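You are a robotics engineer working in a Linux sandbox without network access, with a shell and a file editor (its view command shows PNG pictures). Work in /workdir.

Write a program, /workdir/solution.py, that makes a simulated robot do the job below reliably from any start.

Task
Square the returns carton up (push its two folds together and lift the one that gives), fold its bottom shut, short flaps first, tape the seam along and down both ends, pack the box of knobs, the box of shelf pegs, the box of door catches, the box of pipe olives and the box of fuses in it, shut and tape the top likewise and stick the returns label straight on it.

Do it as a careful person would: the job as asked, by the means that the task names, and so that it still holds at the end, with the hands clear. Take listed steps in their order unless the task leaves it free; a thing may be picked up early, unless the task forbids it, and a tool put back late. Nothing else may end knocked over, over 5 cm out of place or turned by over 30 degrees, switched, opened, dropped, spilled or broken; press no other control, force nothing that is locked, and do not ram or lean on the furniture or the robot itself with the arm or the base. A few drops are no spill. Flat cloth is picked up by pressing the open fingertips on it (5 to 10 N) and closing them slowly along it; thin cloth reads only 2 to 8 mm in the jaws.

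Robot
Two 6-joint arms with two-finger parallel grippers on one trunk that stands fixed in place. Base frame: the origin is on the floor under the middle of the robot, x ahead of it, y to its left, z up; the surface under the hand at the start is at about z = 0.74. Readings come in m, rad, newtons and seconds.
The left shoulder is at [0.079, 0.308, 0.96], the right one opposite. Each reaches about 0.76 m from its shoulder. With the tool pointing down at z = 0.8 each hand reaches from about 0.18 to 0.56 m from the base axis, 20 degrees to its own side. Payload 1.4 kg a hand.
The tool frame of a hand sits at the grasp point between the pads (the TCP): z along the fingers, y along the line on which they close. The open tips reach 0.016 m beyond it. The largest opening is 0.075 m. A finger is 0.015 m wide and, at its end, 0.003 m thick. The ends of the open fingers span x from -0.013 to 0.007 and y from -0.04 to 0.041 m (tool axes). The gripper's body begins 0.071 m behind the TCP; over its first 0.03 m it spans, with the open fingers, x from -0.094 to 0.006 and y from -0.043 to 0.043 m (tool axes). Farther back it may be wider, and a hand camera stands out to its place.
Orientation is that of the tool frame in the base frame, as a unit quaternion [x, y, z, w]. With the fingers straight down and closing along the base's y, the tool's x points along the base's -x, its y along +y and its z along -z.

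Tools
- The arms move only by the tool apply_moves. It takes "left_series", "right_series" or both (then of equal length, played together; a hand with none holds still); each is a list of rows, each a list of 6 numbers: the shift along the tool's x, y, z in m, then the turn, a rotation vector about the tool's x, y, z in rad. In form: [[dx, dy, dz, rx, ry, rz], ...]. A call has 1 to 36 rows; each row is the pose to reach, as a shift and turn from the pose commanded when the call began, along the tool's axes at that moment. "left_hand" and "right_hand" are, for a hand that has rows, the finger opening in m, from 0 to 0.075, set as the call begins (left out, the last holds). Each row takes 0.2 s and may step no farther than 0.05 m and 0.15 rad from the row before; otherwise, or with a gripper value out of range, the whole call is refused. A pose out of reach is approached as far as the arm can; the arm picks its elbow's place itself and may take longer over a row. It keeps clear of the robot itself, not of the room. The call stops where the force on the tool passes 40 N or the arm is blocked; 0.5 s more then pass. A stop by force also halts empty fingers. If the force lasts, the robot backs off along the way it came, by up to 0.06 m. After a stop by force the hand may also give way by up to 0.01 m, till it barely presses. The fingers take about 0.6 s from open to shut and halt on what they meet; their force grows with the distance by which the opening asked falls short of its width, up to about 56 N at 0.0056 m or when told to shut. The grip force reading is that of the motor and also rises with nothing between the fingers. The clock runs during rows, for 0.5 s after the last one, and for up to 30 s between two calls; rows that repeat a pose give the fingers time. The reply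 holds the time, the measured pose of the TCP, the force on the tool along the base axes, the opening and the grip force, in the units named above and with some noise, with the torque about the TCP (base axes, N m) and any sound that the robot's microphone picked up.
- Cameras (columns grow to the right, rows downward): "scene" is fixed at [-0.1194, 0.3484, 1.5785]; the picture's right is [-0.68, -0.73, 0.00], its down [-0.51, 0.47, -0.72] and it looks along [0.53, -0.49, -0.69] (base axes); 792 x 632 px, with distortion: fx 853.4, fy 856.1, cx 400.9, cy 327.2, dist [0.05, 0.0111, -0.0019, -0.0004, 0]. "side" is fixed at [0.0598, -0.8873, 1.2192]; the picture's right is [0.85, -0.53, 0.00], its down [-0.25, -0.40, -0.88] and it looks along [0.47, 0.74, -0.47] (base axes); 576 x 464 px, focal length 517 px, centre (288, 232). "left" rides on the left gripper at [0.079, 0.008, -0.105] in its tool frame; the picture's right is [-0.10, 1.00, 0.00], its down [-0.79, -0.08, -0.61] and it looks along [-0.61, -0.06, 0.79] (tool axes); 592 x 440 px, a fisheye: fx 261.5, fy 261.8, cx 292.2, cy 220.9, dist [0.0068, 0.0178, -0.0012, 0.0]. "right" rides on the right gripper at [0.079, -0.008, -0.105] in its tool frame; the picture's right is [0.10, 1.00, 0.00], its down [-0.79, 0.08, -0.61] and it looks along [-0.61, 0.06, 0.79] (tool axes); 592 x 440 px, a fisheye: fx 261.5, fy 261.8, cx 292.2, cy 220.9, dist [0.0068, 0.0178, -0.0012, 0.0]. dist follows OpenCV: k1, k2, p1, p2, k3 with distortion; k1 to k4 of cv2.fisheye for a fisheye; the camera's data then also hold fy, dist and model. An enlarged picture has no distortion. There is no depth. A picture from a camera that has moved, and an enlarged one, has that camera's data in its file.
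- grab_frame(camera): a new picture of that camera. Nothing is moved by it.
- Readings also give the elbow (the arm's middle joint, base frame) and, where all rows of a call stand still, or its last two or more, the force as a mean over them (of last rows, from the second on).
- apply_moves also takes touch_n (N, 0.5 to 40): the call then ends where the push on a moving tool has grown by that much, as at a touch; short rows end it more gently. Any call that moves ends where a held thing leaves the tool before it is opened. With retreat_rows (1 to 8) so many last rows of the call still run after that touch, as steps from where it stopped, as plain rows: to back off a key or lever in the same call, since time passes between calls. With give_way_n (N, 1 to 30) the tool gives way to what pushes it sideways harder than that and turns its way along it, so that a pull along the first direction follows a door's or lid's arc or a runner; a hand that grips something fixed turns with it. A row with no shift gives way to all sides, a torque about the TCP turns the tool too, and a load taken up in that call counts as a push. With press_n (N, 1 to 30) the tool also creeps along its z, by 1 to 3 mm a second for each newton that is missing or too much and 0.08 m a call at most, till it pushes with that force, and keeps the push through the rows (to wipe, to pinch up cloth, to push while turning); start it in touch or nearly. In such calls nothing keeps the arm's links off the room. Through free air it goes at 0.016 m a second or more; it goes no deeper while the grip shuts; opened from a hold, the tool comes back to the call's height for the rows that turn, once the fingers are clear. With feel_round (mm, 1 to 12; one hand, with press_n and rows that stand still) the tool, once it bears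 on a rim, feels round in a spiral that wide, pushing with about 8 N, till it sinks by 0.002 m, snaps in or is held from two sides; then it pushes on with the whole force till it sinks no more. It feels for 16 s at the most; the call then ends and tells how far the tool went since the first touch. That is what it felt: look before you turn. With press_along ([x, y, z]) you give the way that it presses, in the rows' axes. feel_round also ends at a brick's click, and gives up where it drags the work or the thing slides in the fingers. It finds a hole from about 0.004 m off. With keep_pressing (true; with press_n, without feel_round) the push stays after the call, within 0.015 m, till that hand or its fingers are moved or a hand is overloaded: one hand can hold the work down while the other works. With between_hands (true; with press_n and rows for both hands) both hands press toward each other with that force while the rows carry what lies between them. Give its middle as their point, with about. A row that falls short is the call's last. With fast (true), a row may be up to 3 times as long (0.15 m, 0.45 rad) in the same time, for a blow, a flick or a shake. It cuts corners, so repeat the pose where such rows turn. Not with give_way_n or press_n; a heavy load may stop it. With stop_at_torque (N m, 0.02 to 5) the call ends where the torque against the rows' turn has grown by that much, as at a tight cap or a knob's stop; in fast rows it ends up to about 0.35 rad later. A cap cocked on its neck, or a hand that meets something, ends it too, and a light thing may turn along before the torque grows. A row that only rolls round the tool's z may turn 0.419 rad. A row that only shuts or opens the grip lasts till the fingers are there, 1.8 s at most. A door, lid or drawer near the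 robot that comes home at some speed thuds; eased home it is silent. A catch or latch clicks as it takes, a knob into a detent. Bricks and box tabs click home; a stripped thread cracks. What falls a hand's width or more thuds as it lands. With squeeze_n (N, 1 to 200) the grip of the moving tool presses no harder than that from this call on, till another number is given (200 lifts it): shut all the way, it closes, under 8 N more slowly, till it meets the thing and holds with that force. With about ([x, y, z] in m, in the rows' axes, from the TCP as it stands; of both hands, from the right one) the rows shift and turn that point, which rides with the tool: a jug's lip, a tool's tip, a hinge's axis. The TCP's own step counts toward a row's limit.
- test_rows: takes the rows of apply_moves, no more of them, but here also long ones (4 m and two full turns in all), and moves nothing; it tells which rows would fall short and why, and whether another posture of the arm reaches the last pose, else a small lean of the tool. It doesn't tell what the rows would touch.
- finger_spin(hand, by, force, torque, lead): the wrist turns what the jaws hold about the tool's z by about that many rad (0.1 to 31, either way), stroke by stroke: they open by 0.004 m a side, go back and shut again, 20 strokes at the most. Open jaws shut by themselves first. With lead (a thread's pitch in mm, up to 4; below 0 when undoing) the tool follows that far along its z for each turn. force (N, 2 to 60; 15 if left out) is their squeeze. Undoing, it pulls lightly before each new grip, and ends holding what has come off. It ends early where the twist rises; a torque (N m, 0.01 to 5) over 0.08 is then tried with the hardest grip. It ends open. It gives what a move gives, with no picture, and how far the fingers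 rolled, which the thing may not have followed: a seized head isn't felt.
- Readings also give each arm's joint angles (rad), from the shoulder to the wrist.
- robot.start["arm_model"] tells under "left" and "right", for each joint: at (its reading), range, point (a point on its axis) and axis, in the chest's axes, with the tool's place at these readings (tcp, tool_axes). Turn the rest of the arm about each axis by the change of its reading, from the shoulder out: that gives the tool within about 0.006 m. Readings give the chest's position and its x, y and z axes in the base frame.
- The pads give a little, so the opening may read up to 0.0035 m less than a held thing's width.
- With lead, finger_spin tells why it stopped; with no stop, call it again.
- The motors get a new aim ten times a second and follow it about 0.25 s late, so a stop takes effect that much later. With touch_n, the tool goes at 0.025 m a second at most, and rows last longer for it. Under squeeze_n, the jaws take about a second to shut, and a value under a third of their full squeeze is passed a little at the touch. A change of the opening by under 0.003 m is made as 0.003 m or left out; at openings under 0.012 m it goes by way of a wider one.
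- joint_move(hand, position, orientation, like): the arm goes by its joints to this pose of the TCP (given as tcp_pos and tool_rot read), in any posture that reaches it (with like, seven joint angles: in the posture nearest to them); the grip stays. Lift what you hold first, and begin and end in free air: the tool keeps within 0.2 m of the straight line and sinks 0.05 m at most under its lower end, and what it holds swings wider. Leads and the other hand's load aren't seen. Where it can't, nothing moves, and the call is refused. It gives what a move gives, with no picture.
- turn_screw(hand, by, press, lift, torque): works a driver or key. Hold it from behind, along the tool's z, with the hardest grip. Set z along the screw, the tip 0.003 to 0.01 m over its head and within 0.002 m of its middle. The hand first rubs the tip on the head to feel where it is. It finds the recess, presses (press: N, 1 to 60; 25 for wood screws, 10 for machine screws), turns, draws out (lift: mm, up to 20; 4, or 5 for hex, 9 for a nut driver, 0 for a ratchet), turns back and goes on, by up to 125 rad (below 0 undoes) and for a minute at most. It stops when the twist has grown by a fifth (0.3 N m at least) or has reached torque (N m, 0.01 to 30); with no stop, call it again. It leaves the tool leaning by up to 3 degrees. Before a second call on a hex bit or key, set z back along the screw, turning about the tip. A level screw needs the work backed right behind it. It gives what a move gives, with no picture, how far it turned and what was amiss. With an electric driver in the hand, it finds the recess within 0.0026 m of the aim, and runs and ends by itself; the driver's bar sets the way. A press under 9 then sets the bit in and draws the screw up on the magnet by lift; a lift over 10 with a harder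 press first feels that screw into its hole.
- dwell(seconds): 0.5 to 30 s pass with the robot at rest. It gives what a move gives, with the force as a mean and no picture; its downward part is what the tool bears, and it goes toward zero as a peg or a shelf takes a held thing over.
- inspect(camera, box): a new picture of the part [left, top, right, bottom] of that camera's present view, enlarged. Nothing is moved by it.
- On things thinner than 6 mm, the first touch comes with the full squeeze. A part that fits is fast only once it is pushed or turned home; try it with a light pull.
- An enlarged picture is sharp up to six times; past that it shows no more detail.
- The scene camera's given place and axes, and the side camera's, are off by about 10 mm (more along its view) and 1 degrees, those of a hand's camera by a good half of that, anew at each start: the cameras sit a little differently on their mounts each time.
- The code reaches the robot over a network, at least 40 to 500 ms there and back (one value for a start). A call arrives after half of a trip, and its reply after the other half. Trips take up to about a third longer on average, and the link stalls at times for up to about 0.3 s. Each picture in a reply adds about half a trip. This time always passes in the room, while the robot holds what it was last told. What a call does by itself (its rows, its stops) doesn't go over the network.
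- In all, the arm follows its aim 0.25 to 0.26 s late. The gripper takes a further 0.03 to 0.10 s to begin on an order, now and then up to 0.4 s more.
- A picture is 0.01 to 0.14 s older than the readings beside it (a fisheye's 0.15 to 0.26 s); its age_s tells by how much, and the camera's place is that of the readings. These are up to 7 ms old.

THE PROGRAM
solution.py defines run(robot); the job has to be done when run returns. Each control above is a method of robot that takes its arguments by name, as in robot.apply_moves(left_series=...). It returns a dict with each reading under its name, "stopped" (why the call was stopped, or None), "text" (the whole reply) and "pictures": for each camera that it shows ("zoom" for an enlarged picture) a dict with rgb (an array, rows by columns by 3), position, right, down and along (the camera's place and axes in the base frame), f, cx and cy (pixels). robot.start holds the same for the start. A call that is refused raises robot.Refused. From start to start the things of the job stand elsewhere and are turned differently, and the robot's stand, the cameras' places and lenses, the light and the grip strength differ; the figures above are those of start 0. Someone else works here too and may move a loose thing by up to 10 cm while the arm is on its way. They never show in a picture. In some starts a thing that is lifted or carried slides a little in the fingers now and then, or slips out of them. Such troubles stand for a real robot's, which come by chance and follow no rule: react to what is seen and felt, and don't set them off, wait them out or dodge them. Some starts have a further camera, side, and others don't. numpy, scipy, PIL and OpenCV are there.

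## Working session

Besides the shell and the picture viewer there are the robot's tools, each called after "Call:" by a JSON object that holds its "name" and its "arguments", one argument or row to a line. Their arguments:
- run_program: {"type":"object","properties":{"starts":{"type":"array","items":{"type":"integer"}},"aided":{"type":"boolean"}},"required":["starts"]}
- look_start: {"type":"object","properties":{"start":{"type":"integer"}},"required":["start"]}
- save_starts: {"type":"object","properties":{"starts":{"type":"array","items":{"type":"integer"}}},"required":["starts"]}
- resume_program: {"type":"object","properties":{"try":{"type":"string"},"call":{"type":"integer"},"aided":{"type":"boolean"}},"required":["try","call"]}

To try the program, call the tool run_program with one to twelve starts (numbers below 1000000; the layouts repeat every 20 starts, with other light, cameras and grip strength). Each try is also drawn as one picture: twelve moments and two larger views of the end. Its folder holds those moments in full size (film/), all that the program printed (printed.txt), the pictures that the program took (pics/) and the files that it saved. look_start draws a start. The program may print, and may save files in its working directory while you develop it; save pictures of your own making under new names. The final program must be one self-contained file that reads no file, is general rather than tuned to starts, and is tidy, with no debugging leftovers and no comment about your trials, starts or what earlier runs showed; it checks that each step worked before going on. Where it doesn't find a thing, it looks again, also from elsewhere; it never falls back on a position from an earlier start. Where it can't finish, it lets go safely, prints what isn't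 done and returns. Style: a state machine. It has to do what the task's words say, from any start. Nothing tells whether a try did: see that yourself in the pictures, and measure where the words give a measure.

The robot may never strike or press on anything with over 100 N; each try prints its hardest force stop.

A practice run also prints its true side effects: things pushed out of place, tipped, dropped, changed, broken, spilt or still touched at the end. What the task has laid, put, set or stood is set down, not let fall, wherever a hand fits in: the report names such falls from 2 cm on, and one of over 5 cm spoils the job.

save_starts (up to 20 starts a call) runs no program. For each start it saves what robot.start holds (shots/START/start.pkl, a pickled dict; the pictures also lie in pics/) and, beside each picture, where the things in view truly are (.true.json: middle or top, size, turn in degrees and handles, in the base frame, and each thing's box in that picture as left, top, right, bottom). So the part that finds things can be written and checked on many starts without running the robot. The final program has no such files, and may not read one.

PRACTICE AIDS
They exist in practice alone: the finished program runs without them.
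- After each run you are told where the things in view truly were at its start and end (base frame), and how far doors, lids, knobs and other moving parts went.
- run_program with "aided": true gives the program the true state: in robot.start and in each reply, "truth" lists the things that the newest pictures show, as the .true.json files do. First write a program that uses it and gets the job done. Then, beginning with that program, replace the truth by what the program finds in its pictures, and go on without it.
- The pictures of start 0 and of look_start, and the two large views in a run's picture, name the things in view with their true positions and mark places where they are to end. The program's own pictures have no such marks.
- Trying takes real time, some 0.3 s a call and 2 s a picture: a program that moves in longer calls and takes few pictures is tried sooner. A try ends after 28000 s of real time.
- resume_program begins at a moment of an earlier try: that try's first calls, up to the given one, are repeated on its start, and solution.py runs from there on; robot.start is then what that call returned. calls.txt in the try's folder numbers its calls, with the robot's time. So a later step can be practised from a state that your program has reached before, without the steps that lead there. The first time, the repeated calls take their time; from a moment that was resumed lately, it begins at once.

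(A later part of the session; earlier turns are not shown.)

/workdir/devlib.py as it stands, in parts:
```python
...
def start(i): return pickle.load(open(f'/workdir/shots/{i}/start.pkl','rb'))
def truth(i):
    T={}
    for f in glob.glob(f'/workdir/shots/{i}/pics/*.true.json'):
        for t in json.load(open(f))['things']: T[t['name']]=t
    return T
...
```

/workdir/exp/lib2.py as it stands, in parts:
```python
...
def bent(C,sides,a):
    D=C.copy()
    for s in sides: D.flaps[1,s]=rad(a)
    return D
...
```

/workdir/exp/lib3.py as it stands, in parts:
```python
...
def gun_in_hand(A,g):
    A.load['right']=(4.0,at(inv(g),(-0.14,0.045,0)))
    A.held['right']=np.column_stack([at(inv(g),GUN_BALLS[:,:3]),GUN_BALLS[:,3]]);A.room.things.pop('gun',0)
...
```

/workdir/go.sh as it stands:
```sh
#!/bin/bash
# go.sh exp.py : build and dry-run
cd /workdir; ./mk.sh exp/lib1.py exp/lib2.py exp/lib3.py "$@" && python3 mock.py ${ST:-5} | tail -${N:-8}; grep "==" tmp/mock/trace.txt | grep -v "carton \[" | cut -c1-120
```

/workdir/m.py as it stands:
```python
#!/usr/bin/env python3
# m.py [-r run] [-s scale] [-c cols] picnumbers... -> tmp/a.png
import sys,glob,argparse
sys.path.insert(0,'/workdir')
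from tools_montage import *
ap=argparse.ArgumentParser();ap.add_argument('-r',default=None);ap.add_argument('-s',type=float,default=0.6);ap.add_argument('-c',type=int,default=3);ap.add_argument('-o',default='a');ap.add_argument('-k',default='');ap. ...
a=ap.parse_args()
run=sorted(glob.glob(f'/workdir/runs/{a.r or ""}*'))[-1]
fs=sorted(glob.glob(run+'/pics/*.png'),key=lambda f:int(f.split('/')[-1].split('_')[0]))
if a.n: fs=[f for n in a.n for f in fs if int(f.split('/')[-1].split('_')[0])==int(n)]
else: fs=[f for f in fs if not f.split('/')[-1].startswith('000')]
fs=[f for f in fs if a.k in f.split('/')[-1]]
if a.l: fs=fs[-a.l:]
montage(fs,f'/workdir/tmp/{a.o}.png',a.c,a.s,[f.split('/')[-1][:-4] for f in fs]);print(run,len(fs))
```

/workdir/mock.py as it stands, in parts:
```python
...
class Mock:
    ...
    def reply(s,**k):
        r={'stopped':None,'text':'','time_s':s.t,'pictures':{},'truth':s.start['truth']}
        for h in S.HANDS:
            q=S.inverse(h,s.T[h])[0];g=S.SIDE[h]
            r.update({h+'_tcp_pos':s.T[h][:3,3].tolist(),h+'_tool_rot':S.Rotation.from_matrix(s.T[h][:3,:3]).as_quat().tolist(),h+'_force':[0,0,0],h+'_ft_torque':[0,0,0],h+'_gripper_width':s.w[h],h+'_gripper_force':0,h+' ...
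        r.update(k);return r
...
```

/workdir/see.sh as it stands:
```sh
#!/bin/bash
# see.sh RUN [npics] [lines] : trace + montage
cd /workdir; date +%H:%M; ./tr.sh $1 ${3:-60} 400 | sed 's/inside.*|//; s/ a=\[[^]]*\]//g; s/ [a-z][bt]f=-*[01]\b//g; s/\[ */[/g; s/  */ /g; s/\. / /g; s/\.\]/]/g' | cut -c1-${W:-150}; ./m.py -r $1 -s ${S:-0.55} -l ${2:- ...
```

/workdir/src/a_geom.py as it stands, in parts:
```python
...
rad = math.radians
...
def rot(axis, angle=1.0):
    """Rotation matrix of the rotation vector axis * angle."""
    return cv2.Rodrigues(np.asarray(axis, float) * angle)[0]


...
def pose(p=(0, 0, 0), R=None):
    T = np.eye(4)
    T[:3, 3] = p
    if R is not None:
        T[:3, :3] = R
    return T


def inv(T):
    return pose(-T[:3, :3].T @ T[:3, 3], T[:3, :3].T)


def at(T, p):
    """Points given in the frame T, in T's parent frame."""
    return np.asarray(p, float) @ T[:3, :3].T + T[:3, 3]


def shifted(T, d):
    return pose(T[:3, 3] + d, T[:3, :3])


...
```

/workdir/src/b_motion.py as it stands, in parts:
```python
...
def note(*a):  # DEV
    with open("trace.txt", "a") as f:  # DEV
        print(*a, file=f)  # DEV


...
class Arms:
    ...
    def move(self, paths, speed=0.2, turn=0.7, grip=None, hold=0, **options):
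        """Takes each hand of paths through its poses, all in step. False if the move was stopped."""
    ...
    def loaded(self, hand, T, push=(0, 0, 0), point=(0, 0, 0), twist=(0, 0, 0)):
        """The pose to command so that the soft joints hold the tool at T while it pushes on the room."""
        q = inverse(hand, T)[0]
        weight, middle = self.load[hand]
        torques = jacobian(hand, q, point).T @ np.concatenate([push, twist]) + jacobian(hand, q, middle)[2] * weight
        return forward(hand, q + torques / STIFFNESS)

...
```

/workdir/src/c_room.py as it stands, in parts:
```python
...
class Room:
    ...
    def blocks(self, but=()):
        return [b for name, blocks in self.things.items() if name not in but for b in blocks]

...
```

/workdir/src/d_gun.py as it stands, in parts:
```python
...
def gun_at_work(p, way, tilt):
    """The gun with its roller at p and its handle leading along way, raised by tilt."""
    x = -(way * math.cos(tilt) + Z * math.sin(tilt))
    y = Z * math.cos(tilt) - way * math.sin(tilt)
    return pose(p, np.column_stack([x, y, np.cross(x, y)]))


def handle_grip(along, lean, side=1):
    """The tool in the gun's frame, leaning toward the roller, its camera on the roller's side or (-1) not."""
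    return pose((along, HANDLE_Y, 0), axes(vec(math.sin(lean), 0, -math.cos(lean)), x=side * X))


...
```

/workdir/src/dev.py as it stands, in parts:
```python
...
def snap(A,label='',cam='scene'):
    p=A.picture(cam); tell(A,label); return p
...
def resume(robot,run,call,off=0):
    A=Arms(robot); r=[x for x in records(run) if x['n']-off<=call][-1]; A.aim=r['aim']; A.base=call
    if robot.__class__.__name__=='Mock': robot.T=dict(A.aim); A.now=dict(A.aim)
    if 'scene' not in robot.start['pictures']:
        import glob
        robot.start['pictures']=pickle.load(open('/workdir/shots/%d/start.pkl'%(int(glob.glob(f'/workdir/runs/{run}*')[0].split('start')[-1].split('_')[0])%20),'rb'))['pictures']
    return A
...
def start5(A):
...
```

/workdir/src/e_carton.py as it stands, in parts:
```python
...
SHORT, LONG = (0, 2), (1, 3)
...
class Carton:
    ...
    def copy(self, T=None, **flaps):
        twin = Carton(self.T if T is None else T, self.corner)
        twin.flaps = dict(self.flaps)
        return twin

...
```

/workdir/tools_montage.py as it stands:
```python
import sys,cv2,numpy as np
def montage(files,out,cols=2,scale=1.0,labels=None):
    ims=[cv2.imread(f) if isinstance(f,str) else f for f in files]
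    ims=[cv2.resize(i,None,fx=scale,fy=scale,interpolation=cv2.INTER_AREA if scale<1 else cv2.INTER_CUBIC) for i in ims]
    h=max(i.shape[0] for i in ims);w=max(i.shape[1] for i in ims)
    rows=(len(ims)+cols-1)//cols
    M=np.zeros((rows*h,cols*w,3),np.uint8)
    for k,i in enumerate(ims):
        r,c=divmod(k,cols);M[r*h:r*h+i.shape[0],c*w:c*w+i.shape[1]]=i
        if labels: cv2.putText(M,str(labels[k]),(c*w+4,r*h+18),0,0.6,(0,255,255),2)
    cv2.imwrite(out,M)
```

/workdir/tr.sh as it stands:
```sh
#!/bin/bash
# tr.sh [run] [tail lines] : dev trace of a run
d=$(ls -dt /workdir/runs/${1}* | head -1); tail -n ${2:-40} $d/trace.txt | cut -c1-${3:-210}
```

Call:
{"name": "resume_program", "arguments": {
  "try": "035_start5",
  "call": 163,
  "aided": true
}}

```text
start 5: the program ran to its end; ended at 351 s after 22 calls; force stops 0; side effects: rt carton back bottom is still touched; rt gun is still touched; picture: runs/037_start5/film.png
truly, at the start (base frame, m): returns carton middle [0.425, -0.195, 0.742], turned -90.0 degrees; box of knobs middle [0.269, 0.078, 0.758], turned -95.0 degrees; returns carton inside top [0.38, -0.195, 0.828], turned -90.0 degrees; box of shelf pegs middle [0.381, 0.075, 0.755], turned -163.0 degrees; box of door catches middle [0.388, 0.18, 0.757], turned 10.0 degrees; box of pipe olives middle [0.635, -0.014, 0.756], turned 130.0 degrees; box of fuses middle [0.55, -0.007, 0.754], turned 2.0 degrees; returns label middle [0.53, 0.105, 0.815], turned -90.0 degrees; returns carton left bottom flap middle [0.335, -0.16, 0.749], turned to 0.0 degrees (shut 90.0, open 0.0); returns carton front bottom flap middle [0.331, -0.195, 0.742], turned to 0.0 degrees (shut 90.0, open 0.0); returns carton left wall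 middle [0.425, -0.16, 0.749], turned to 2.0 degrees (shut 90.0, open 0.0); returns carton back bottom flap middle [0.331, -0.365, 0.752], turned to 0.0 degrees (shut 90.0, open 0.0); returns carton right bottom flap middle [0.335, -0.4, 0.745], turned to -0.0 degrees (shut 90.0, open 0.0); returns carton back wall middle [0.425, -0.365, 0.752], turned to 178.0 degrees (shut 90.0, open 0.0); returns carton left top flap middle [0.515, -0.16, 0.749], turned to 0.0 degrees (shut 90.0, open 0.0); returns carton front top flap middle [0.519, -0.195, 0.742], turned to 0.0 degrees (shut 90.0, open 0.0)
truly, at the end (base frame, m): returns carton middle [0.341, -0.238, 0.876], turned -51.0 degrees; box of knobs middle [0.269, 0.078, 0.758], turned -95.0 degrees; returns carton inside top [0.408, -0.183, 0.921], turned -51.0 degrees; box of shelf pegs middle [0.381, 0.075, 0.755], turned -163.0 degrees; box of door catches middle [0.388, 0.18, 0.757], turned 10.0 degrees; box of pipe olives middle [0.635, -0.014, 0.756], turned 130.0 degrees; box of fuses middle [0.55, -0.007, 0.754], turned 2.0 degrees; returns label middle [0.53, 0.105, 0.815], turned -90.0 degrees; red tape gun middle [0.305, -0.046, 1.151], turned -63.0 degrees; returns carton back bottom flap middle [0.445, -0.16, 0.927], turned to 90.3 degrees (shut 90.0, open 0.0); returns carton left bottom flap middle [0.359, -0.125, 0.923], turned to 90.0 degrees (shut 90.0, open 0.0); returns carton back wall middle [0.479, -0.132, 0.876], turned to 92.0 degrees (shut 90.0, open 0.0); returns carton left wall middle [0.333, -0.091, 0.876], turned to 88.0 degrees (shut 90.0, open 0.0); returns carton front bottom flap middle [0.374, -0.211, 0.927], turned to 90.3 degrees (shut 90.0, open 0.0); returns carton right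 bottom flap middle [0.461, -0.246, 0.916], turned to 100.0 degrees (shut 90.0, open 0.0); returns carton back top flap middle [0.477, -0.134, 0.783], turned to 2.8 degrees (shut 90.0, open 0.0)
truly, parts that move: returns carton left bottom flap turns from 90 (shut) to 0 (open) degrees: 0 at the start, 0 to 90.1 on the way, 90 at the end; returns carton front bottom flap turns from 90 (shut) to 0 (open) degrees: 0 at the start, 0 to 90.3 on the way, 90.3 at the end; returns carton left wall turns from 90 (shut) to 0 (open) degrees: 2 at the start, 2 to 88 on the way, 88 at the end; returns carton back bottom flap turns from 90 (shut) to 0 (open) degrees: 0 at the start, 0 to 90.3 on the way, 90.3 at the end; returns carton right bottom flap turns from 90 (shut) to 0 (open) degrees: -0 at the start, -0 to 100 on the way, 100 at the end; returns carton back wall turns from 90 (shut) to 0 (open) degrees: 178 at the start, 92 to 178 on the way, 92 at the end; returns carton left top flap turns from 90 (shut) to 0 (open) degrees: 0 at the start, 0 to 0 on the way, 0 at the end; returns carton front top flap turns from 90 (shut) to 0 (open) degrees: 0 at the start, 0 to 0 on the way, 0 at the end
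```

```bash
cd /workdir; W=200 S=0.5 C=4 ./see.sh 037 8 50 | grep -v "== " | cut -c1-130
```

```text
13:26
 [164] t=324.8 r p=[0.224 0.068 1.032] e=[-1 5 -11] F=[0 -0 -4] w=21.8
roller [-164 10 28]
 [165] t=326.8 r p=[0.234 0.046 1.033] e=[-11 24 -8] F=[-2 5 -1] w=21.8 | heard: rip
roller [-128 -1 45]
 [168] t=329.1 r p=[0.243 0.026 1.019] e=[-2 3 -3] F=[-2 1 -1] w=21.8
roller [-97 -20 48]
 [169] t=330.6 r p=[0.244 0.019 1.007] e=[-2 -4 5] F=[-2 0 2] w=21.8
roller [-85 -29 48]
 [170] t=331.9 r p=[0.244 0.015 0.996] e=[-2 -8 9] F=[-0 0 4] w=21.8
roller [-78 -35 47]
roller [-78 -35 47]
 [173] t=334.6 r p=[0.26 -0.006 1.02 ] e=[-0 -14 9] F=[1 0 4] w=21.8
roller [-64 -35 46]
 [174] t=336.6 r p=[0.281 -0.032 1.049] e=[2 -18 19] F=[-1 1 6] w=21.8
roller [-51 -30 47]
 [175] t=338.5 r p=[0.306 -0.058 1.077] e=[7 -21 31] F=[-1 -0 10] w=21.8
roller [-40 -15 50]
 [176] t=340.5 r p=[0.333 -0.076 1.104] e=[11 -18 44] F=[-1 -1 11] w=22.2 | heard: snap, rip
roller [-43 19 55]
roller [-43 19 55]
 [179] t=343.9 r p=[0.28 0 1.098] e=[15 -20 45] F=[1 -2 11] w=22.2 | heard: rip, rip
roller [-131 29 52]
 [180] t=346.4 r p=[0.256 0.024 1.117] e=[-3 -2 -21] F=[0 -3 -6] w=21.8
roller [-190 9 59]
 [183] t=350.0 r p=[0.288 -0.012 1.191] e=[-3 4 -30] F=[-1 0 -7] w=21.8
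roller [-172 10 125]
```

View /workdir/tmp/a.png

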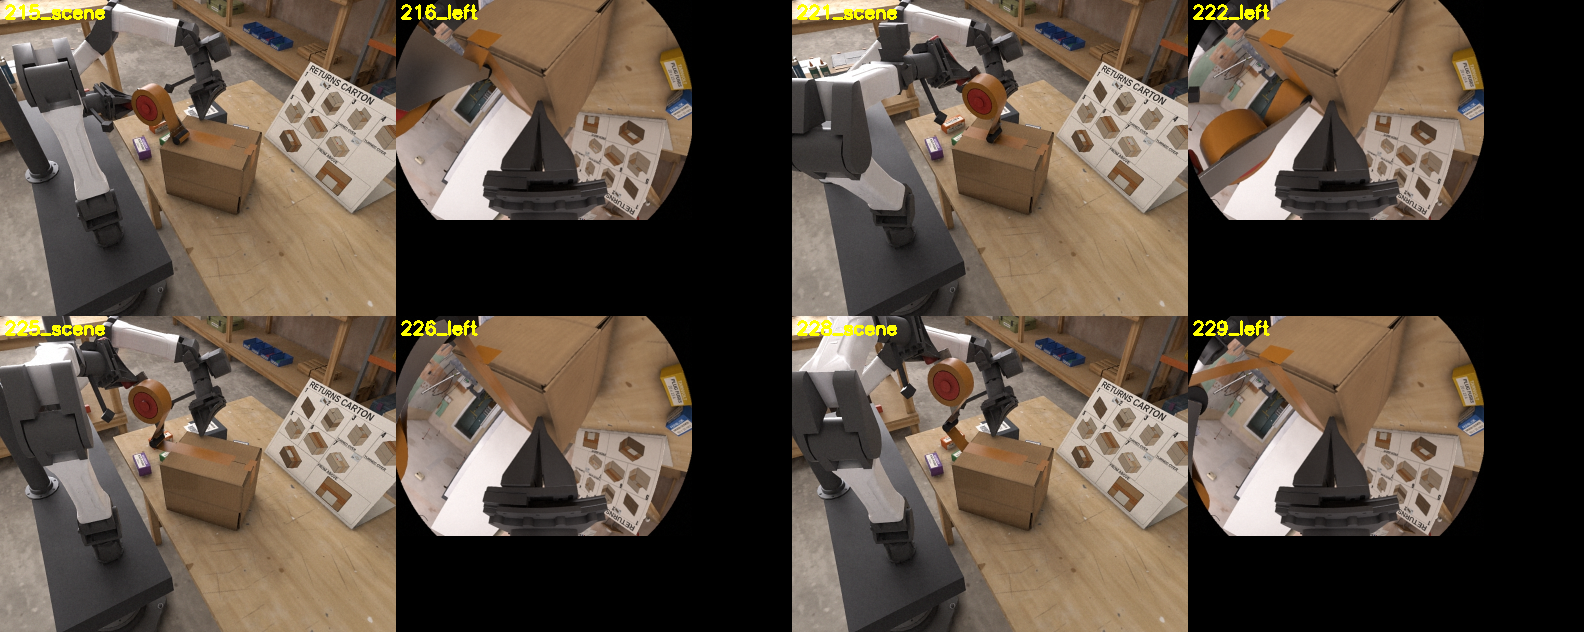

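```bash
cd /workdir
cat > exp/e26.py <<'EOF'
def run(robot):
    A=resume(robot,'035',163); G0=start5(A)
    C=Carton(pose((0.405,-0.182,0.876),rot(Z,rad(-52))),rad(88));C=bent(bent(C,SHORT,90),LONG,90)
    A.room.things['carton']=C.blocks()
    g=shifted(handle_grip(-0.19,rad(22)),-0.002*Z);RP=inv(g)[:3,3];d=-C.T[:3,0];gun_in_hand(A,g)
    def N(x,z,t,y=0.009): return gun_at_work(at(C.T,(x,y,z)),d,rad(t))@g
    def P(x,z,t,Fx=0,Fz=0): return A.loaded('right',N(x,z,t),d*Fx-Z*Fz,RP)
    def where(): p=at(inv(C.T)@A.now['right'],RP);note('roller',(p*1000).round());return p
    def show(l):
        snap(A,l,'left');where()
    A.move({'right':[P(-0.118,0.06,35),P(-0.16,0.06,30),P(-0.16,0.012,25)]},speed=0.05);show('before')
    A.move({'right':P(-0.132,0.012,25)},speed=0.04);x=where()[0]
    for z,F in ((0.012,2),(0.012,5),(0.025,5),(0.0,5),(-0.025,5)):
        A.move({'right':P(x,z,25,-F)},speed=0.03);x=where()[0]
        if z!=0.012: show('down')
    for t in (35,45,52,59,66,73):
        A.move({'right':P(x,-0.025,t,-4)},speed=0.03,turn=0.3);x=where()[0]
        if 'heard' in A.reply and 'rip' not in A.reply['heard']: break
    show('tilt')
    A.move({'right':[P(x,-0.025,t),P(-0.18,-0.025,60),P(-0.19,0.06,60)]},speed=0.05);show('off')
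EOF
./go.sh exp/e26.py
```

```text
sim time 55.2 calls 22
```

Call:
{"name": "resume_program", "arguments": {
  "try": "035_start5",
  "call": 163,
  "aided": true
}}

```text
start 5: the program ran to its end; ended at 352 s after 20 calls; force stops 0; side effects: rt carton back bottom is still touched; rt gun is still touched; picture: runs/038_start5/film.png
truly, at the start (base frame, m): returns carton middle [0.425, -0.195, 0.742], turned -90.0 degrees; box of knobs middle [0.269, 0.078, 0.758], turned -95.0 degrees; returns carton inside top [0.38, -0.195, 0.828], turned -90.0 degrees; box of shelf pegs middle [0.381, 0.075, 0.755], turned -163.0 degrees; box of door catches middle [0.388, 0.18, 0.757], turned 10.0 degrees; box of pipe olives middle [0.635, -0.014, 0.756], turned 130.0 degrees; box of fuses middle [0.55, -0.007, 0.754], turned 2.0 degrees; returns label middle [0.53, 0.105, 0.815], turned -90.0 degrees; returns carton left bottom flap middle [0.335, -0.16, 0.749], turned to 0.0 degrees (shut 90.0, open 0.0); returns carton front bottom flap middle [0.331, -0.195, 0.742], turned to 0.0 degrees (shut 90.0, open 0.0); returns carton left wall middle [0.425, -0.16, 0.749], turned to 2.0 degrees (shut 90.0, open 0.0); returns carton back bottom flap middle [0.331, -0.365, 0.752], turned to 0.0 degrees (shut 90.0, open 0.0); returns carton right bottom flap middle [0.335, -0.4, 0.745], turned to -0.0 degrees (shut 90.0, open 0.0); returns carton back wall middle [0.425, -0.365, 0.752], turned to 178.0 degrees (shut 90.0, open 0.0); returns carton left top flap middle [0.515, -0.16, 0.749], turned to 0.0 degrees (shut 90.0, open 0.0); returns carton front top flap middle [0.519, -0.195, 0.742], turned to 0.0 degrees (shut 90.0, open 0.0)
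truly, at the end (base frame, m): returns carton middle [0.349, -0.243, 0.876], turned -48.0 degrees; box of knobs middle [0.269, 0.078, 0.758], turned -95.0 degrees; returns carton inside top [0.413, -0.185, 0.921], turned -48.0 degrees; box of shelf pegs middle [0.381, 0.075, 0.755], turned -163.0 degrees; box of door catches middle [0.388, 0.18, 0.757], turned 10.0 degrees; box of pipe olives middle [0.635, -0.014, 0.756], turned 130.0 degrees; box of fuses middle [0.55, -0.007, 0.754], turned 2.0 degrees; returns label middle [0.53, 0.105, 0.815], turned -90.0 degrees; red tape gun middle [0.282, -0.011, 1.082], turned -56.0 degrees; returns carton back bottom flap middle [0.45, -0.16, 0.927], turned to 90.3 degrees (shut 90.0, open 0.0); returns carton left bottom flap middle [0.362, -0.129, 0.923], turned to 90.0 degrees (shut 90.0, open 0.0); returns carton back wall middle [0.482, -0.131, 0.876], turned to 91.9 degrees (shut 90.0, open 0.0); returns carton left wall middle [0.334, -0.096, 0.876], turned to 88.1 degrees (shut 90.0, open 0.0); returns carton front bottom flap middle [0.381, -0.214, 0.927], turned to 90.2 degrees (shut 90.0, open 0.0); returns carton right bottom flap middle [0.469, -0.245, 0.916], turned to 100.0 degrees (shut 90.0, open 0.0); returns carton back top flap middle [0.481, -0.132, 0.783], turned to 2.1 degrees (shut 90.0, open 0.0)
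truly, parts that move: returns carton left bottom flap turns from 90 (shut) to 0 (open) degrees: 0 at the start, 0 to 90.1 on the way, 90 at the end; returns carton front bottom flap turns from 90 (shut) to 0 (open) degrees: 0 at the start, 0 to 90.3 on the way, 90.2 at the end; returns carton left wall turns from 90 (shut) to 0 (open) degrees: 2 at the start, 2 to 88.1 on the way, 88.1 at the end; returns carton back bottom flap turns from 90 (shut) to 0 (open) degrees: 0 at the start, 0 to 90.3 on the way, 90.3 at the end; returns carton right bottom flap turns from 90 (shut) to 0 (open) degrees: -0 at the start, -0 to 100 on the way, 100 at the end; returns carton back wall turns from 90 (shut) to 0 (open) degrees: 178 at the start, 91.9 to 178 on the way, 91.9 at the end; returns carton left top flap turns from 90 (shut) to 0 (open) degrees: 0 at the start, 0 to 0 on the way, 0 at the end; returns carton front top flap turns from 90 (shut) to 0 (open) degrees: 0 at the start, 0 to 0 on the way, 0 at the end
```

```bash
cd /workdir; W=200 S=0.8 C=3 ./see.sh 038 6 50 | grep -v "== " | cut -c1-130
```

```text
13:31
 [164] t=325.5 r p=[0.218 0.077 1.003] e=[-1 5 -9] F=[-0 2 -3] w=21.8
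roller [-164 11 12]
 [166] t=327.3 r p=[0.232 0.06 0.999] e=[-5 10 -13] F=[-1 3 -4] w=21.8
roller [-142 13 8]
 [167] t=328.3 r p=[0.23 0.06 0.997] e=[-4 12 -15] F=[-1 -0 -4] w=21.8
roller [-142 9 8]
 [168] t=330.0 r p=[0.23 0.06 1 ] e=[-9 27 -11] F=[-2 2 -4] w=21.8 | heard: rip
roller [-141 9 13]
 [169] t=331.4 r p=[0.231 0.058 1.001] e=[-10 26 -23] F=[-3 3 -7] w=21.8 | heard: rip
roller [-135 5 19]
roller [-135 5 19]
 [171] t=333.6 r p=[0.232 0.056 0.992] e=[-12 28 -6] F=[-4 4 -3] w=21.8 | heard: rip
roller [-135 8 7]
roller [-135 8 7]
 [173] t=335.7 r p=[0.231 0.056 0.968] e=[-13 28 -5] F=[-5 4 -1] w=21.8 | heard: rip
roller [-136 8 -18]
roller [-136 8 -18]
 [175] t=337.9 r p=[0.244 0.042 0.988] e=[-12 28 -12] F=[-3 5 -4] w=21.8
roller [-137 9 -23]
 [176] t=339.9 r p=[0.26 0.024 1.01 ] e=[-13 30 -11] F=[-2 5 -3] w=21.8
roller [-140 11 -23]
 [177] t=341.5 r p=[0.271 0.009 1.022] e=[-14 29 -12] F=[-3 4 -5] w=21.8
roller [-141 10 -23]
 [178] t=343.1 r p=[0.282 -0.003 1.04 ] e=[-16 31 -6] F=[-4 5 -2] w=21.8
roller [-145 18 -15]
 [179] t=344.6 r p=[0.297 -0.016 1.057] e=[-14 31 2] F=[-5 5 0] w=21.8
roller [-152 28 -6]
 [180] t=346.2 r p=[0.309 -0.028 1.069] e=[-14 29 6] F=[-5 7 1] w=21.8
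roller [-159 35 2]
roller [-159 35 2]
 [182] t=351.4 r p=[0.257 0.028 1.114] e=[-3 2 -24] F=[1 -2 -6] w=21.8
roller [-192 12 57]
```

View /workdir/tmp/a.png

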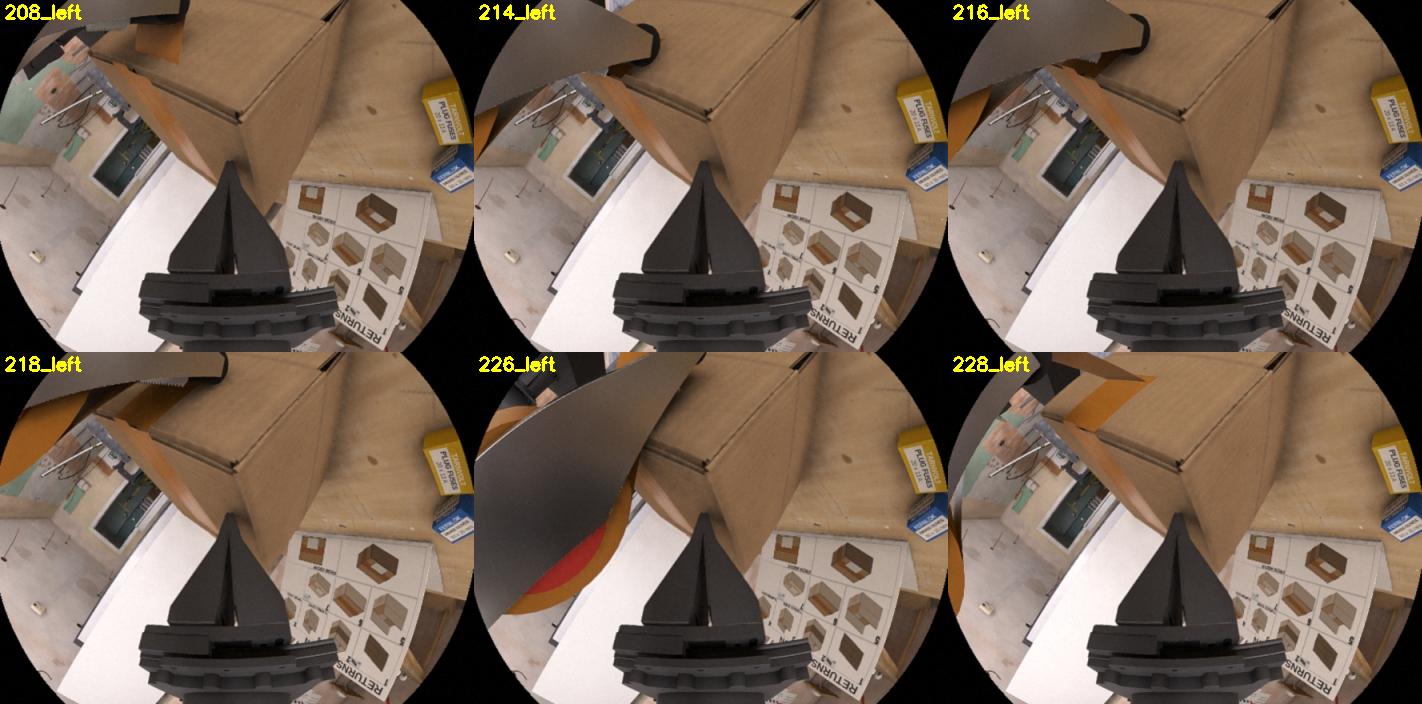

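```bash
cd /workdir
cat > exp/e26.py <<'EOF'
def run(robot):
    A=resume(robot,'038',171); G0=start5(A)
    C=Carton(pose((0.407,-0.183,0.876),rot(Z,rad(-52))),rad(88));C=bent(bent(C,SHORT,90),LONG,90)
    A.room.things['carton']=C.blocks()
    g=shifted(handle_grip(-0.19,rad(22)),-0.002*Z);RP=inv(g)[:3,3];d=-C.T[:3,0];gun_in_hand(A,g)
    def N(x,z,t,y=0.009): return gun_at_work(at(C.T,(x,y,z)),d,rad(t))@g
    def P(x,z,t,Fx=0,Fz=0): return A.loaded('right',N(x,z,t),d*Fx-Z*Fz,RP)
    def where(): p=at(inv(C.T)@A.now['right'],RP);note('roller',(p*1000).round());return p
    def show(l):
        snap(A,l,'left');where()
    def cut(): return 'snap' in str(A.reply.get('heard',''))or'cut' in str(A.reply.get('heard',''))
    x=where()[0]
    A.move({'right':P(x,-0.003,25,-5)},speed=0.03);x=where()[0]
    for t,z,F in ((45,0,4),(55,0,5),(65,0,6),(75,0,6),(75,-0.008,9)):
        A.move({'right':P(x,z,t,-F)},speed=0.05,turn=0.4);x=where()[0]
        if t>60: show('tilt')
        if cut(): return show('cut')
    A.move({'right':[P(x,0,75),P(-0.18,0,60),P(-0.19,0.06,60)]},speed=0.05);show('off')
    for z in (0.08,0.1,0.12,0.15):
        A.move({'right':P(-0.19,z,60)},speed=0.05);where()
        if cut(): return show('cut')
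EOF
./go.sh exp/e26.py
```

```text
!!!!!! REACH call 10 {'right': (-0.04, 11, array([-0.48,  1.01,  0.26,  0.84, -0.96, -0.85]))}
sim time 40.699999999999996 calls 17
```

Call:
{"name": "resume_program", "arguments": {
  "try": "038_start5",
  "call": 171,
  "aided": true
}}

```text
start 5: the program ran to its end; ended at 339 s after 4 calls; force stops 0; side effects: rt carton back bottom is still touched; rt gun is still touched; picture: runs/039_start5/film.png
truly, at the start (base frame, m): returns carton middle [0.425, -0.195, 0.742], turned -90.0 degrees; box of knobs middle [0.269, 0.078, 0.758], turned -95.0 degrees; returns carton inside top [0.38, -0.195, 0.828], turned -90.0 degrees; box of shelf pegs middle [0.381, 0.075, 0.755], turned -163.0 degrees; box of door catches middle [0.388, 0.18, 0.757], turned 10.0 degrees; box of pipe olives middle [0.635, -0.014, 0.756], turned 130.0 degrees; box of fuses middle [0.55, -0.007, 0.754], turned 2.0 degrees; returns label middle [0.53, 0.105, 0.815], turned -90.0 degrees; returns carton left bottom flap middle [0.335, -0.16, 0.749], turned to 0.0 degrees (shut 90.0, open 0.0); returns carton front bottom flap middle [0.331, -0.195, 0.742], turned to 0.0 degrees (shut 90.0, open 0.0); returns carton left wall middle [0.425, -0.16, 0.749], turned to 2.0 degrees (shut 90.0, open 0.0); returns carton back bottom flap middle [0.331, -0.365, 0.752], turned to 0.0 degrees (shut 90.0, open 0.0); returns carton right bottom flap middle [0.335, -0.4, 0.745], turned to -0.0 degrees (shut 90.0, open 0.0); returns carton back wall middle [0.425, -0.365, 0.752], turned to 178.0 degrees (shut 90.0, open 0.0); returns carton left top flap middle [0.515, -0.16, 0.749], turned to 0.0 degrees (shut 90.0, open 0.0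); returns carton front top flap middle [0.519, -0.195, 0.742], turned to 0.0 degrees (shut 90.0, open 0.0)
truly, at the end (base frame, m): returns carton middle [0.349, -0.243, 0.876], turned -48.0 degrees; box of knobs middle [0.269, 0.078, 0.758], turned -95.0 degrees; returns carton inside top [0.414, -0.185, 0.921], turned -48.0 degrees; box of shelf pegs middle [0.381, 0.075, 0.755], turned -163.0 degrees; box of door catches middle [0.388, 0.18, 0.757], turned 10.0 degrees; box of pipe olives middle [0.635, -0.014, 0.756], turned 130.0 degrees; box of fuses middle [0.55, -0.007, 0.754], turned 2.0 degrees; returns label middle [0.53, 0.105, 0.815], turned -90.0 degrees; red tape gun middle [0.302, -0.035, 1.021], turned -54.0 degrees; returns carton back bottom flap middle [0.45, -0.161, 0.927], turned to 90.3 degrees (shut 90.0, open 0.0); returns carton left bottom flap middle [0.362, -0.13, 0.923], turned to 90.0 degrees (shut 90.0, open 0.0); returns carton back wall middle [0.482, -0.132, 0.876], turned to 92.0 degrees (shut 90.0, open 0.0); returns carton left wall middle [0.335, -0.097, 0.876], turned to 88.0 degrees (shut 90.0, open 0.0); returns carton front bottom flap middle [0.382, -0.215, 0.927], turned to 90.2 degrees (shut 90.0, open 0.0); returns carton right bottom flap middle [0.47, -0.246, 0.916], turned to 100.0 degrees (shut 90.0, open 0.0); returns carton back top flap middle [0.481, -0.133, 0.783], turned to 2.1 degrees (shut 90.0, open 0.0)
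truly, parts that move: returns carton left bottom flap turns from 90 (shut) to 0 (open) degrees: 0 at the start, 0 to 90.1 on the way, 90 at the end; returns carton front bottom flap turns from 90 (shut) to 0 (open) degrees: 0 at the start, 0 to 90.3 on the way, 90.2 at the end; returns carton left wall turns from 90 (shut) to 0 (open) degrees: 2 at the start, 2 to 88 on the way, 88 at the end; returns carton back bottom flap turns from 90 (shut) to 0 (open) degrees: 0 at the start, 0 to 90.3 on the way, 90.3 at the end; returns carton right bottom flap turns from 90 (shut) to 0 (open) degrees: -0 at the start, -0 to 100 on the way, 100 at the end; returns carton back wall turns from 90 (shut) to 0 (open) degrees: 178 at the start, 92 to 178 on the way, 92 at the end; returns carton left top flap turns from 90 (shut) to 0 (open) degrees: 0 at the start, 0 to 0 on the way, 0 at the end; returns carton front top flap turns from 90 (shut) to 0 (open) degrees: 0 at the start, 0 to 0 on the way, 0 at the end
```

```bash
cd /workdir; W=200 S=0.7 C=3 ./see.sh 039 6 50 | grep -v "== " | uniq| cut -c1-130
```

```text
13:35
roller [-137 7 7]
 [172] t=334.5 r p=[0.232 0.056 0.988] e=[-13 28 -7] F=[-5 6 -3] w=21.8
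roller [-137 7 3]
 [173] t=336.7 r p=[0.26 0.022 1.03 ] e=[-14 29 -16] F=[-2 4 -5] w=21.8 | heard: rip
roller [-141 10 -3]
 [174] t=338.3 r p=[0.276 0.002 1.048] e=[-17 35 -16] F=[-4 6 -5] w=21.8 | heard: snap
roller [-142 10 -2]
```

View /workdir/tmp/a.png

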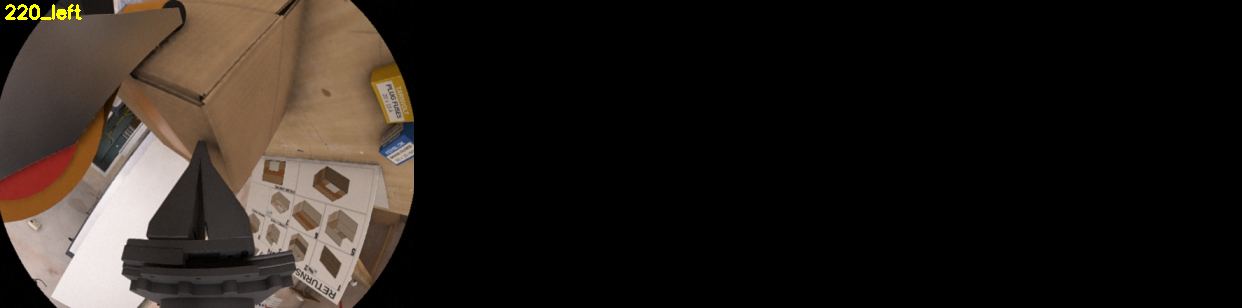

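```bash
cd /workdir
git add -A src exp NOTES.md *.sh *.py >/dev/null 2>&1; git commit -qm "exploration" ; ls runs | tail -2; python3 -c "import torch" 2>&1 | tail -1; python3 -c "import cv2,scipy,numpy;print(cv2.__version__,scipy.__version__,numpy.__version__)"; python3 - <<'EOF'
import sys;sys.path.insert(0,'/workdir')
from devlib import *
for i in range(20):
    s=start(i);c=s['pictures']['scene'];T=truth(i);k=T['returns carton']
    print(i,c['position'].round(2),c['along'].round(2),c['rgb'].shape[:2],round(c['f']),'side' in s['pictures'],k['centre'][:2],k['yaw'],T.get('returns label',{}).get('centre'),T.get('returns label',{}).get('yaw'))
EOF
```

```text
038_start5
039_start5
ModuleNotFoundError: No module named 'torch'
4.12.0 1.16.1 2.3.5
0 [-0.12  0.35  1.58] [ 0.53 -0.49 -0.69] (632, 792) 853 True [0.429, -0.235] -83.0 [0.654, 0.06, 0.815] -97.0
1 [ 0.27 -0.81  1.61] [ 0.26  0.51 -0.82] (632, 792) 606 True [0.477, -0.344] -82.0 [0.671, 0.045, 0.815] -76.0
2 [0.1  0.43 1.69] [ 0.36 -0.52 -0.77] (632, 792) 818 True [0.492, -0.187] -71.0 [0.606, 0.123, 0.815] -64.0
3 [-0.09 -1.    1.63] [ 0.45  0.59 -0.66] (632, 792) 853 True [0.408, -0.199] -70.0 [0.589, 0.101, 0.815] -53.0
4 [-0.18  0.55  1.91] [ 0.42 -0.52 -0.75] (632, 792) 853 True [0.368, -0.279] -73.0 [0.53, 0.055, 0.815] -90.0
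5 [ 0.06 -0.77  1.48] [ 0.35  0.63 -0.69] (632, 792) 605 True [0.425, -0.195] -90.0 [0.53, 0.105, 0.815] -90.0
6 [0.1  0.49 1.65] [ 0.3  -0.53 -0.79] (632, 792) 577 True [0.461, -0.215] -65.0 [0.597, 0.097, 0.815] -79.0
7 [0.18 0.48 1.66] [ 0.2  -0.49 -0.85] (632, 792) 567 True [0.409, -0.207] -64.0 [0.636, 0.101, 0.815] -70.0
8 [0.23 0.57 1.67] [ 0.17 -0.63 -0.76] (632, 792) 853 True [0.531, -0.146] -89.0 [0.621, 0.092, 0.815] -123.0
9 [0.1  0.44 1.66] [ 0.35 -0.52 -0.78] (632, 792) 796 True [0.443, -0.173] -94.0 [0.567, 0.215, 0.815] -95.0
10 [-0.1   0.92  2.27] [ 0.26 -0.55 -0.79] (632, 792) 853 True [0.425, -0.195] -90.0 [0.53, 0.105, 0.815] -90.0
11 [ 0.27 -0.64  1.65] [ 0.09  0.55 -0.83] (632, 792) 705 True [0.412, -0.087] -71.0 [0.521, 0.219, 0.815] -95.0
12 [-0.22 -1.04  1.7 ] [ 0.51  0.56 -0.65] (632, 792) 839 True [0.483, -0.29] -94.0 [0.658, 0.033, 0.815] -68.0
13 [-0.17  0.56  1.94] [ 0.37 -0.42 -0.83] (632, 792) 853 True [0.362, -0.171] -79.0 [0.536, 0.209, 0.815] -112.0
14 [ 0.4  -0.74  1.63] [ 0.12  0.57 -0.81] (632, 792) 608 True [0.525, -0.245] -90.0 [0.63, 0.055, 0.815] -90.0
15 [ 0.15 -0.88  1.43] [ 0.35  0.66 -0.66] (632, 792) 678 True [0.379, -0.229] -85.0 [0.546, 0.141, 0.815] -88.0
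16 [ 0.29 -0.78  1.52] [ 0.19  0.63 -0.76] (632, 792) 692 True [0.515, -0.216] -103.0 [0.578, 0.118, 0.815] -76.0
17 [ 0.2  -0.72  1.55] [ 0.26  0.56 -0.79] (632, 792) 651 True [0.447, -0.21] -112.0 [0.53, 0.148, 0.815] -66.0
18 [ 0.4  -0.79  1.5 ] [ 0.18  0.67 -0.72] (632, 792) 608 True [0.525, -0.195] -90.0 [0.63, 0.105, 0.815] -90.0
19 [ 0.35 -0.75  1.54] [ 0.15  0.61 -0.78] (632, 792) 691 True [0.519, -0.197] -108.0 [0.61, 0.13, 0.815] -66.0bash: git: command not found
```

```bash
cd /workdir; python3 - <<'EOF'
import sys;sys.path.insert(0,'/workdir')
from devlib import *
ims=[]
for i in range(20):
    im=cv2.resize(start(i)['pictures']['scene']['rgb'],(384,306),interpolation=cv2.INTER_AREA).copy();cv2.putText(im,str(i),(4,20),0,0.7,(255,255,0),2);ims.append(im)
cv2.imwrite('tmp/a.png',np.vstack([np.hstack(ims[r*5:r*5+5]) for r in range(4)])[:,:,::-1])
EOF
```

```text
(no output)
```

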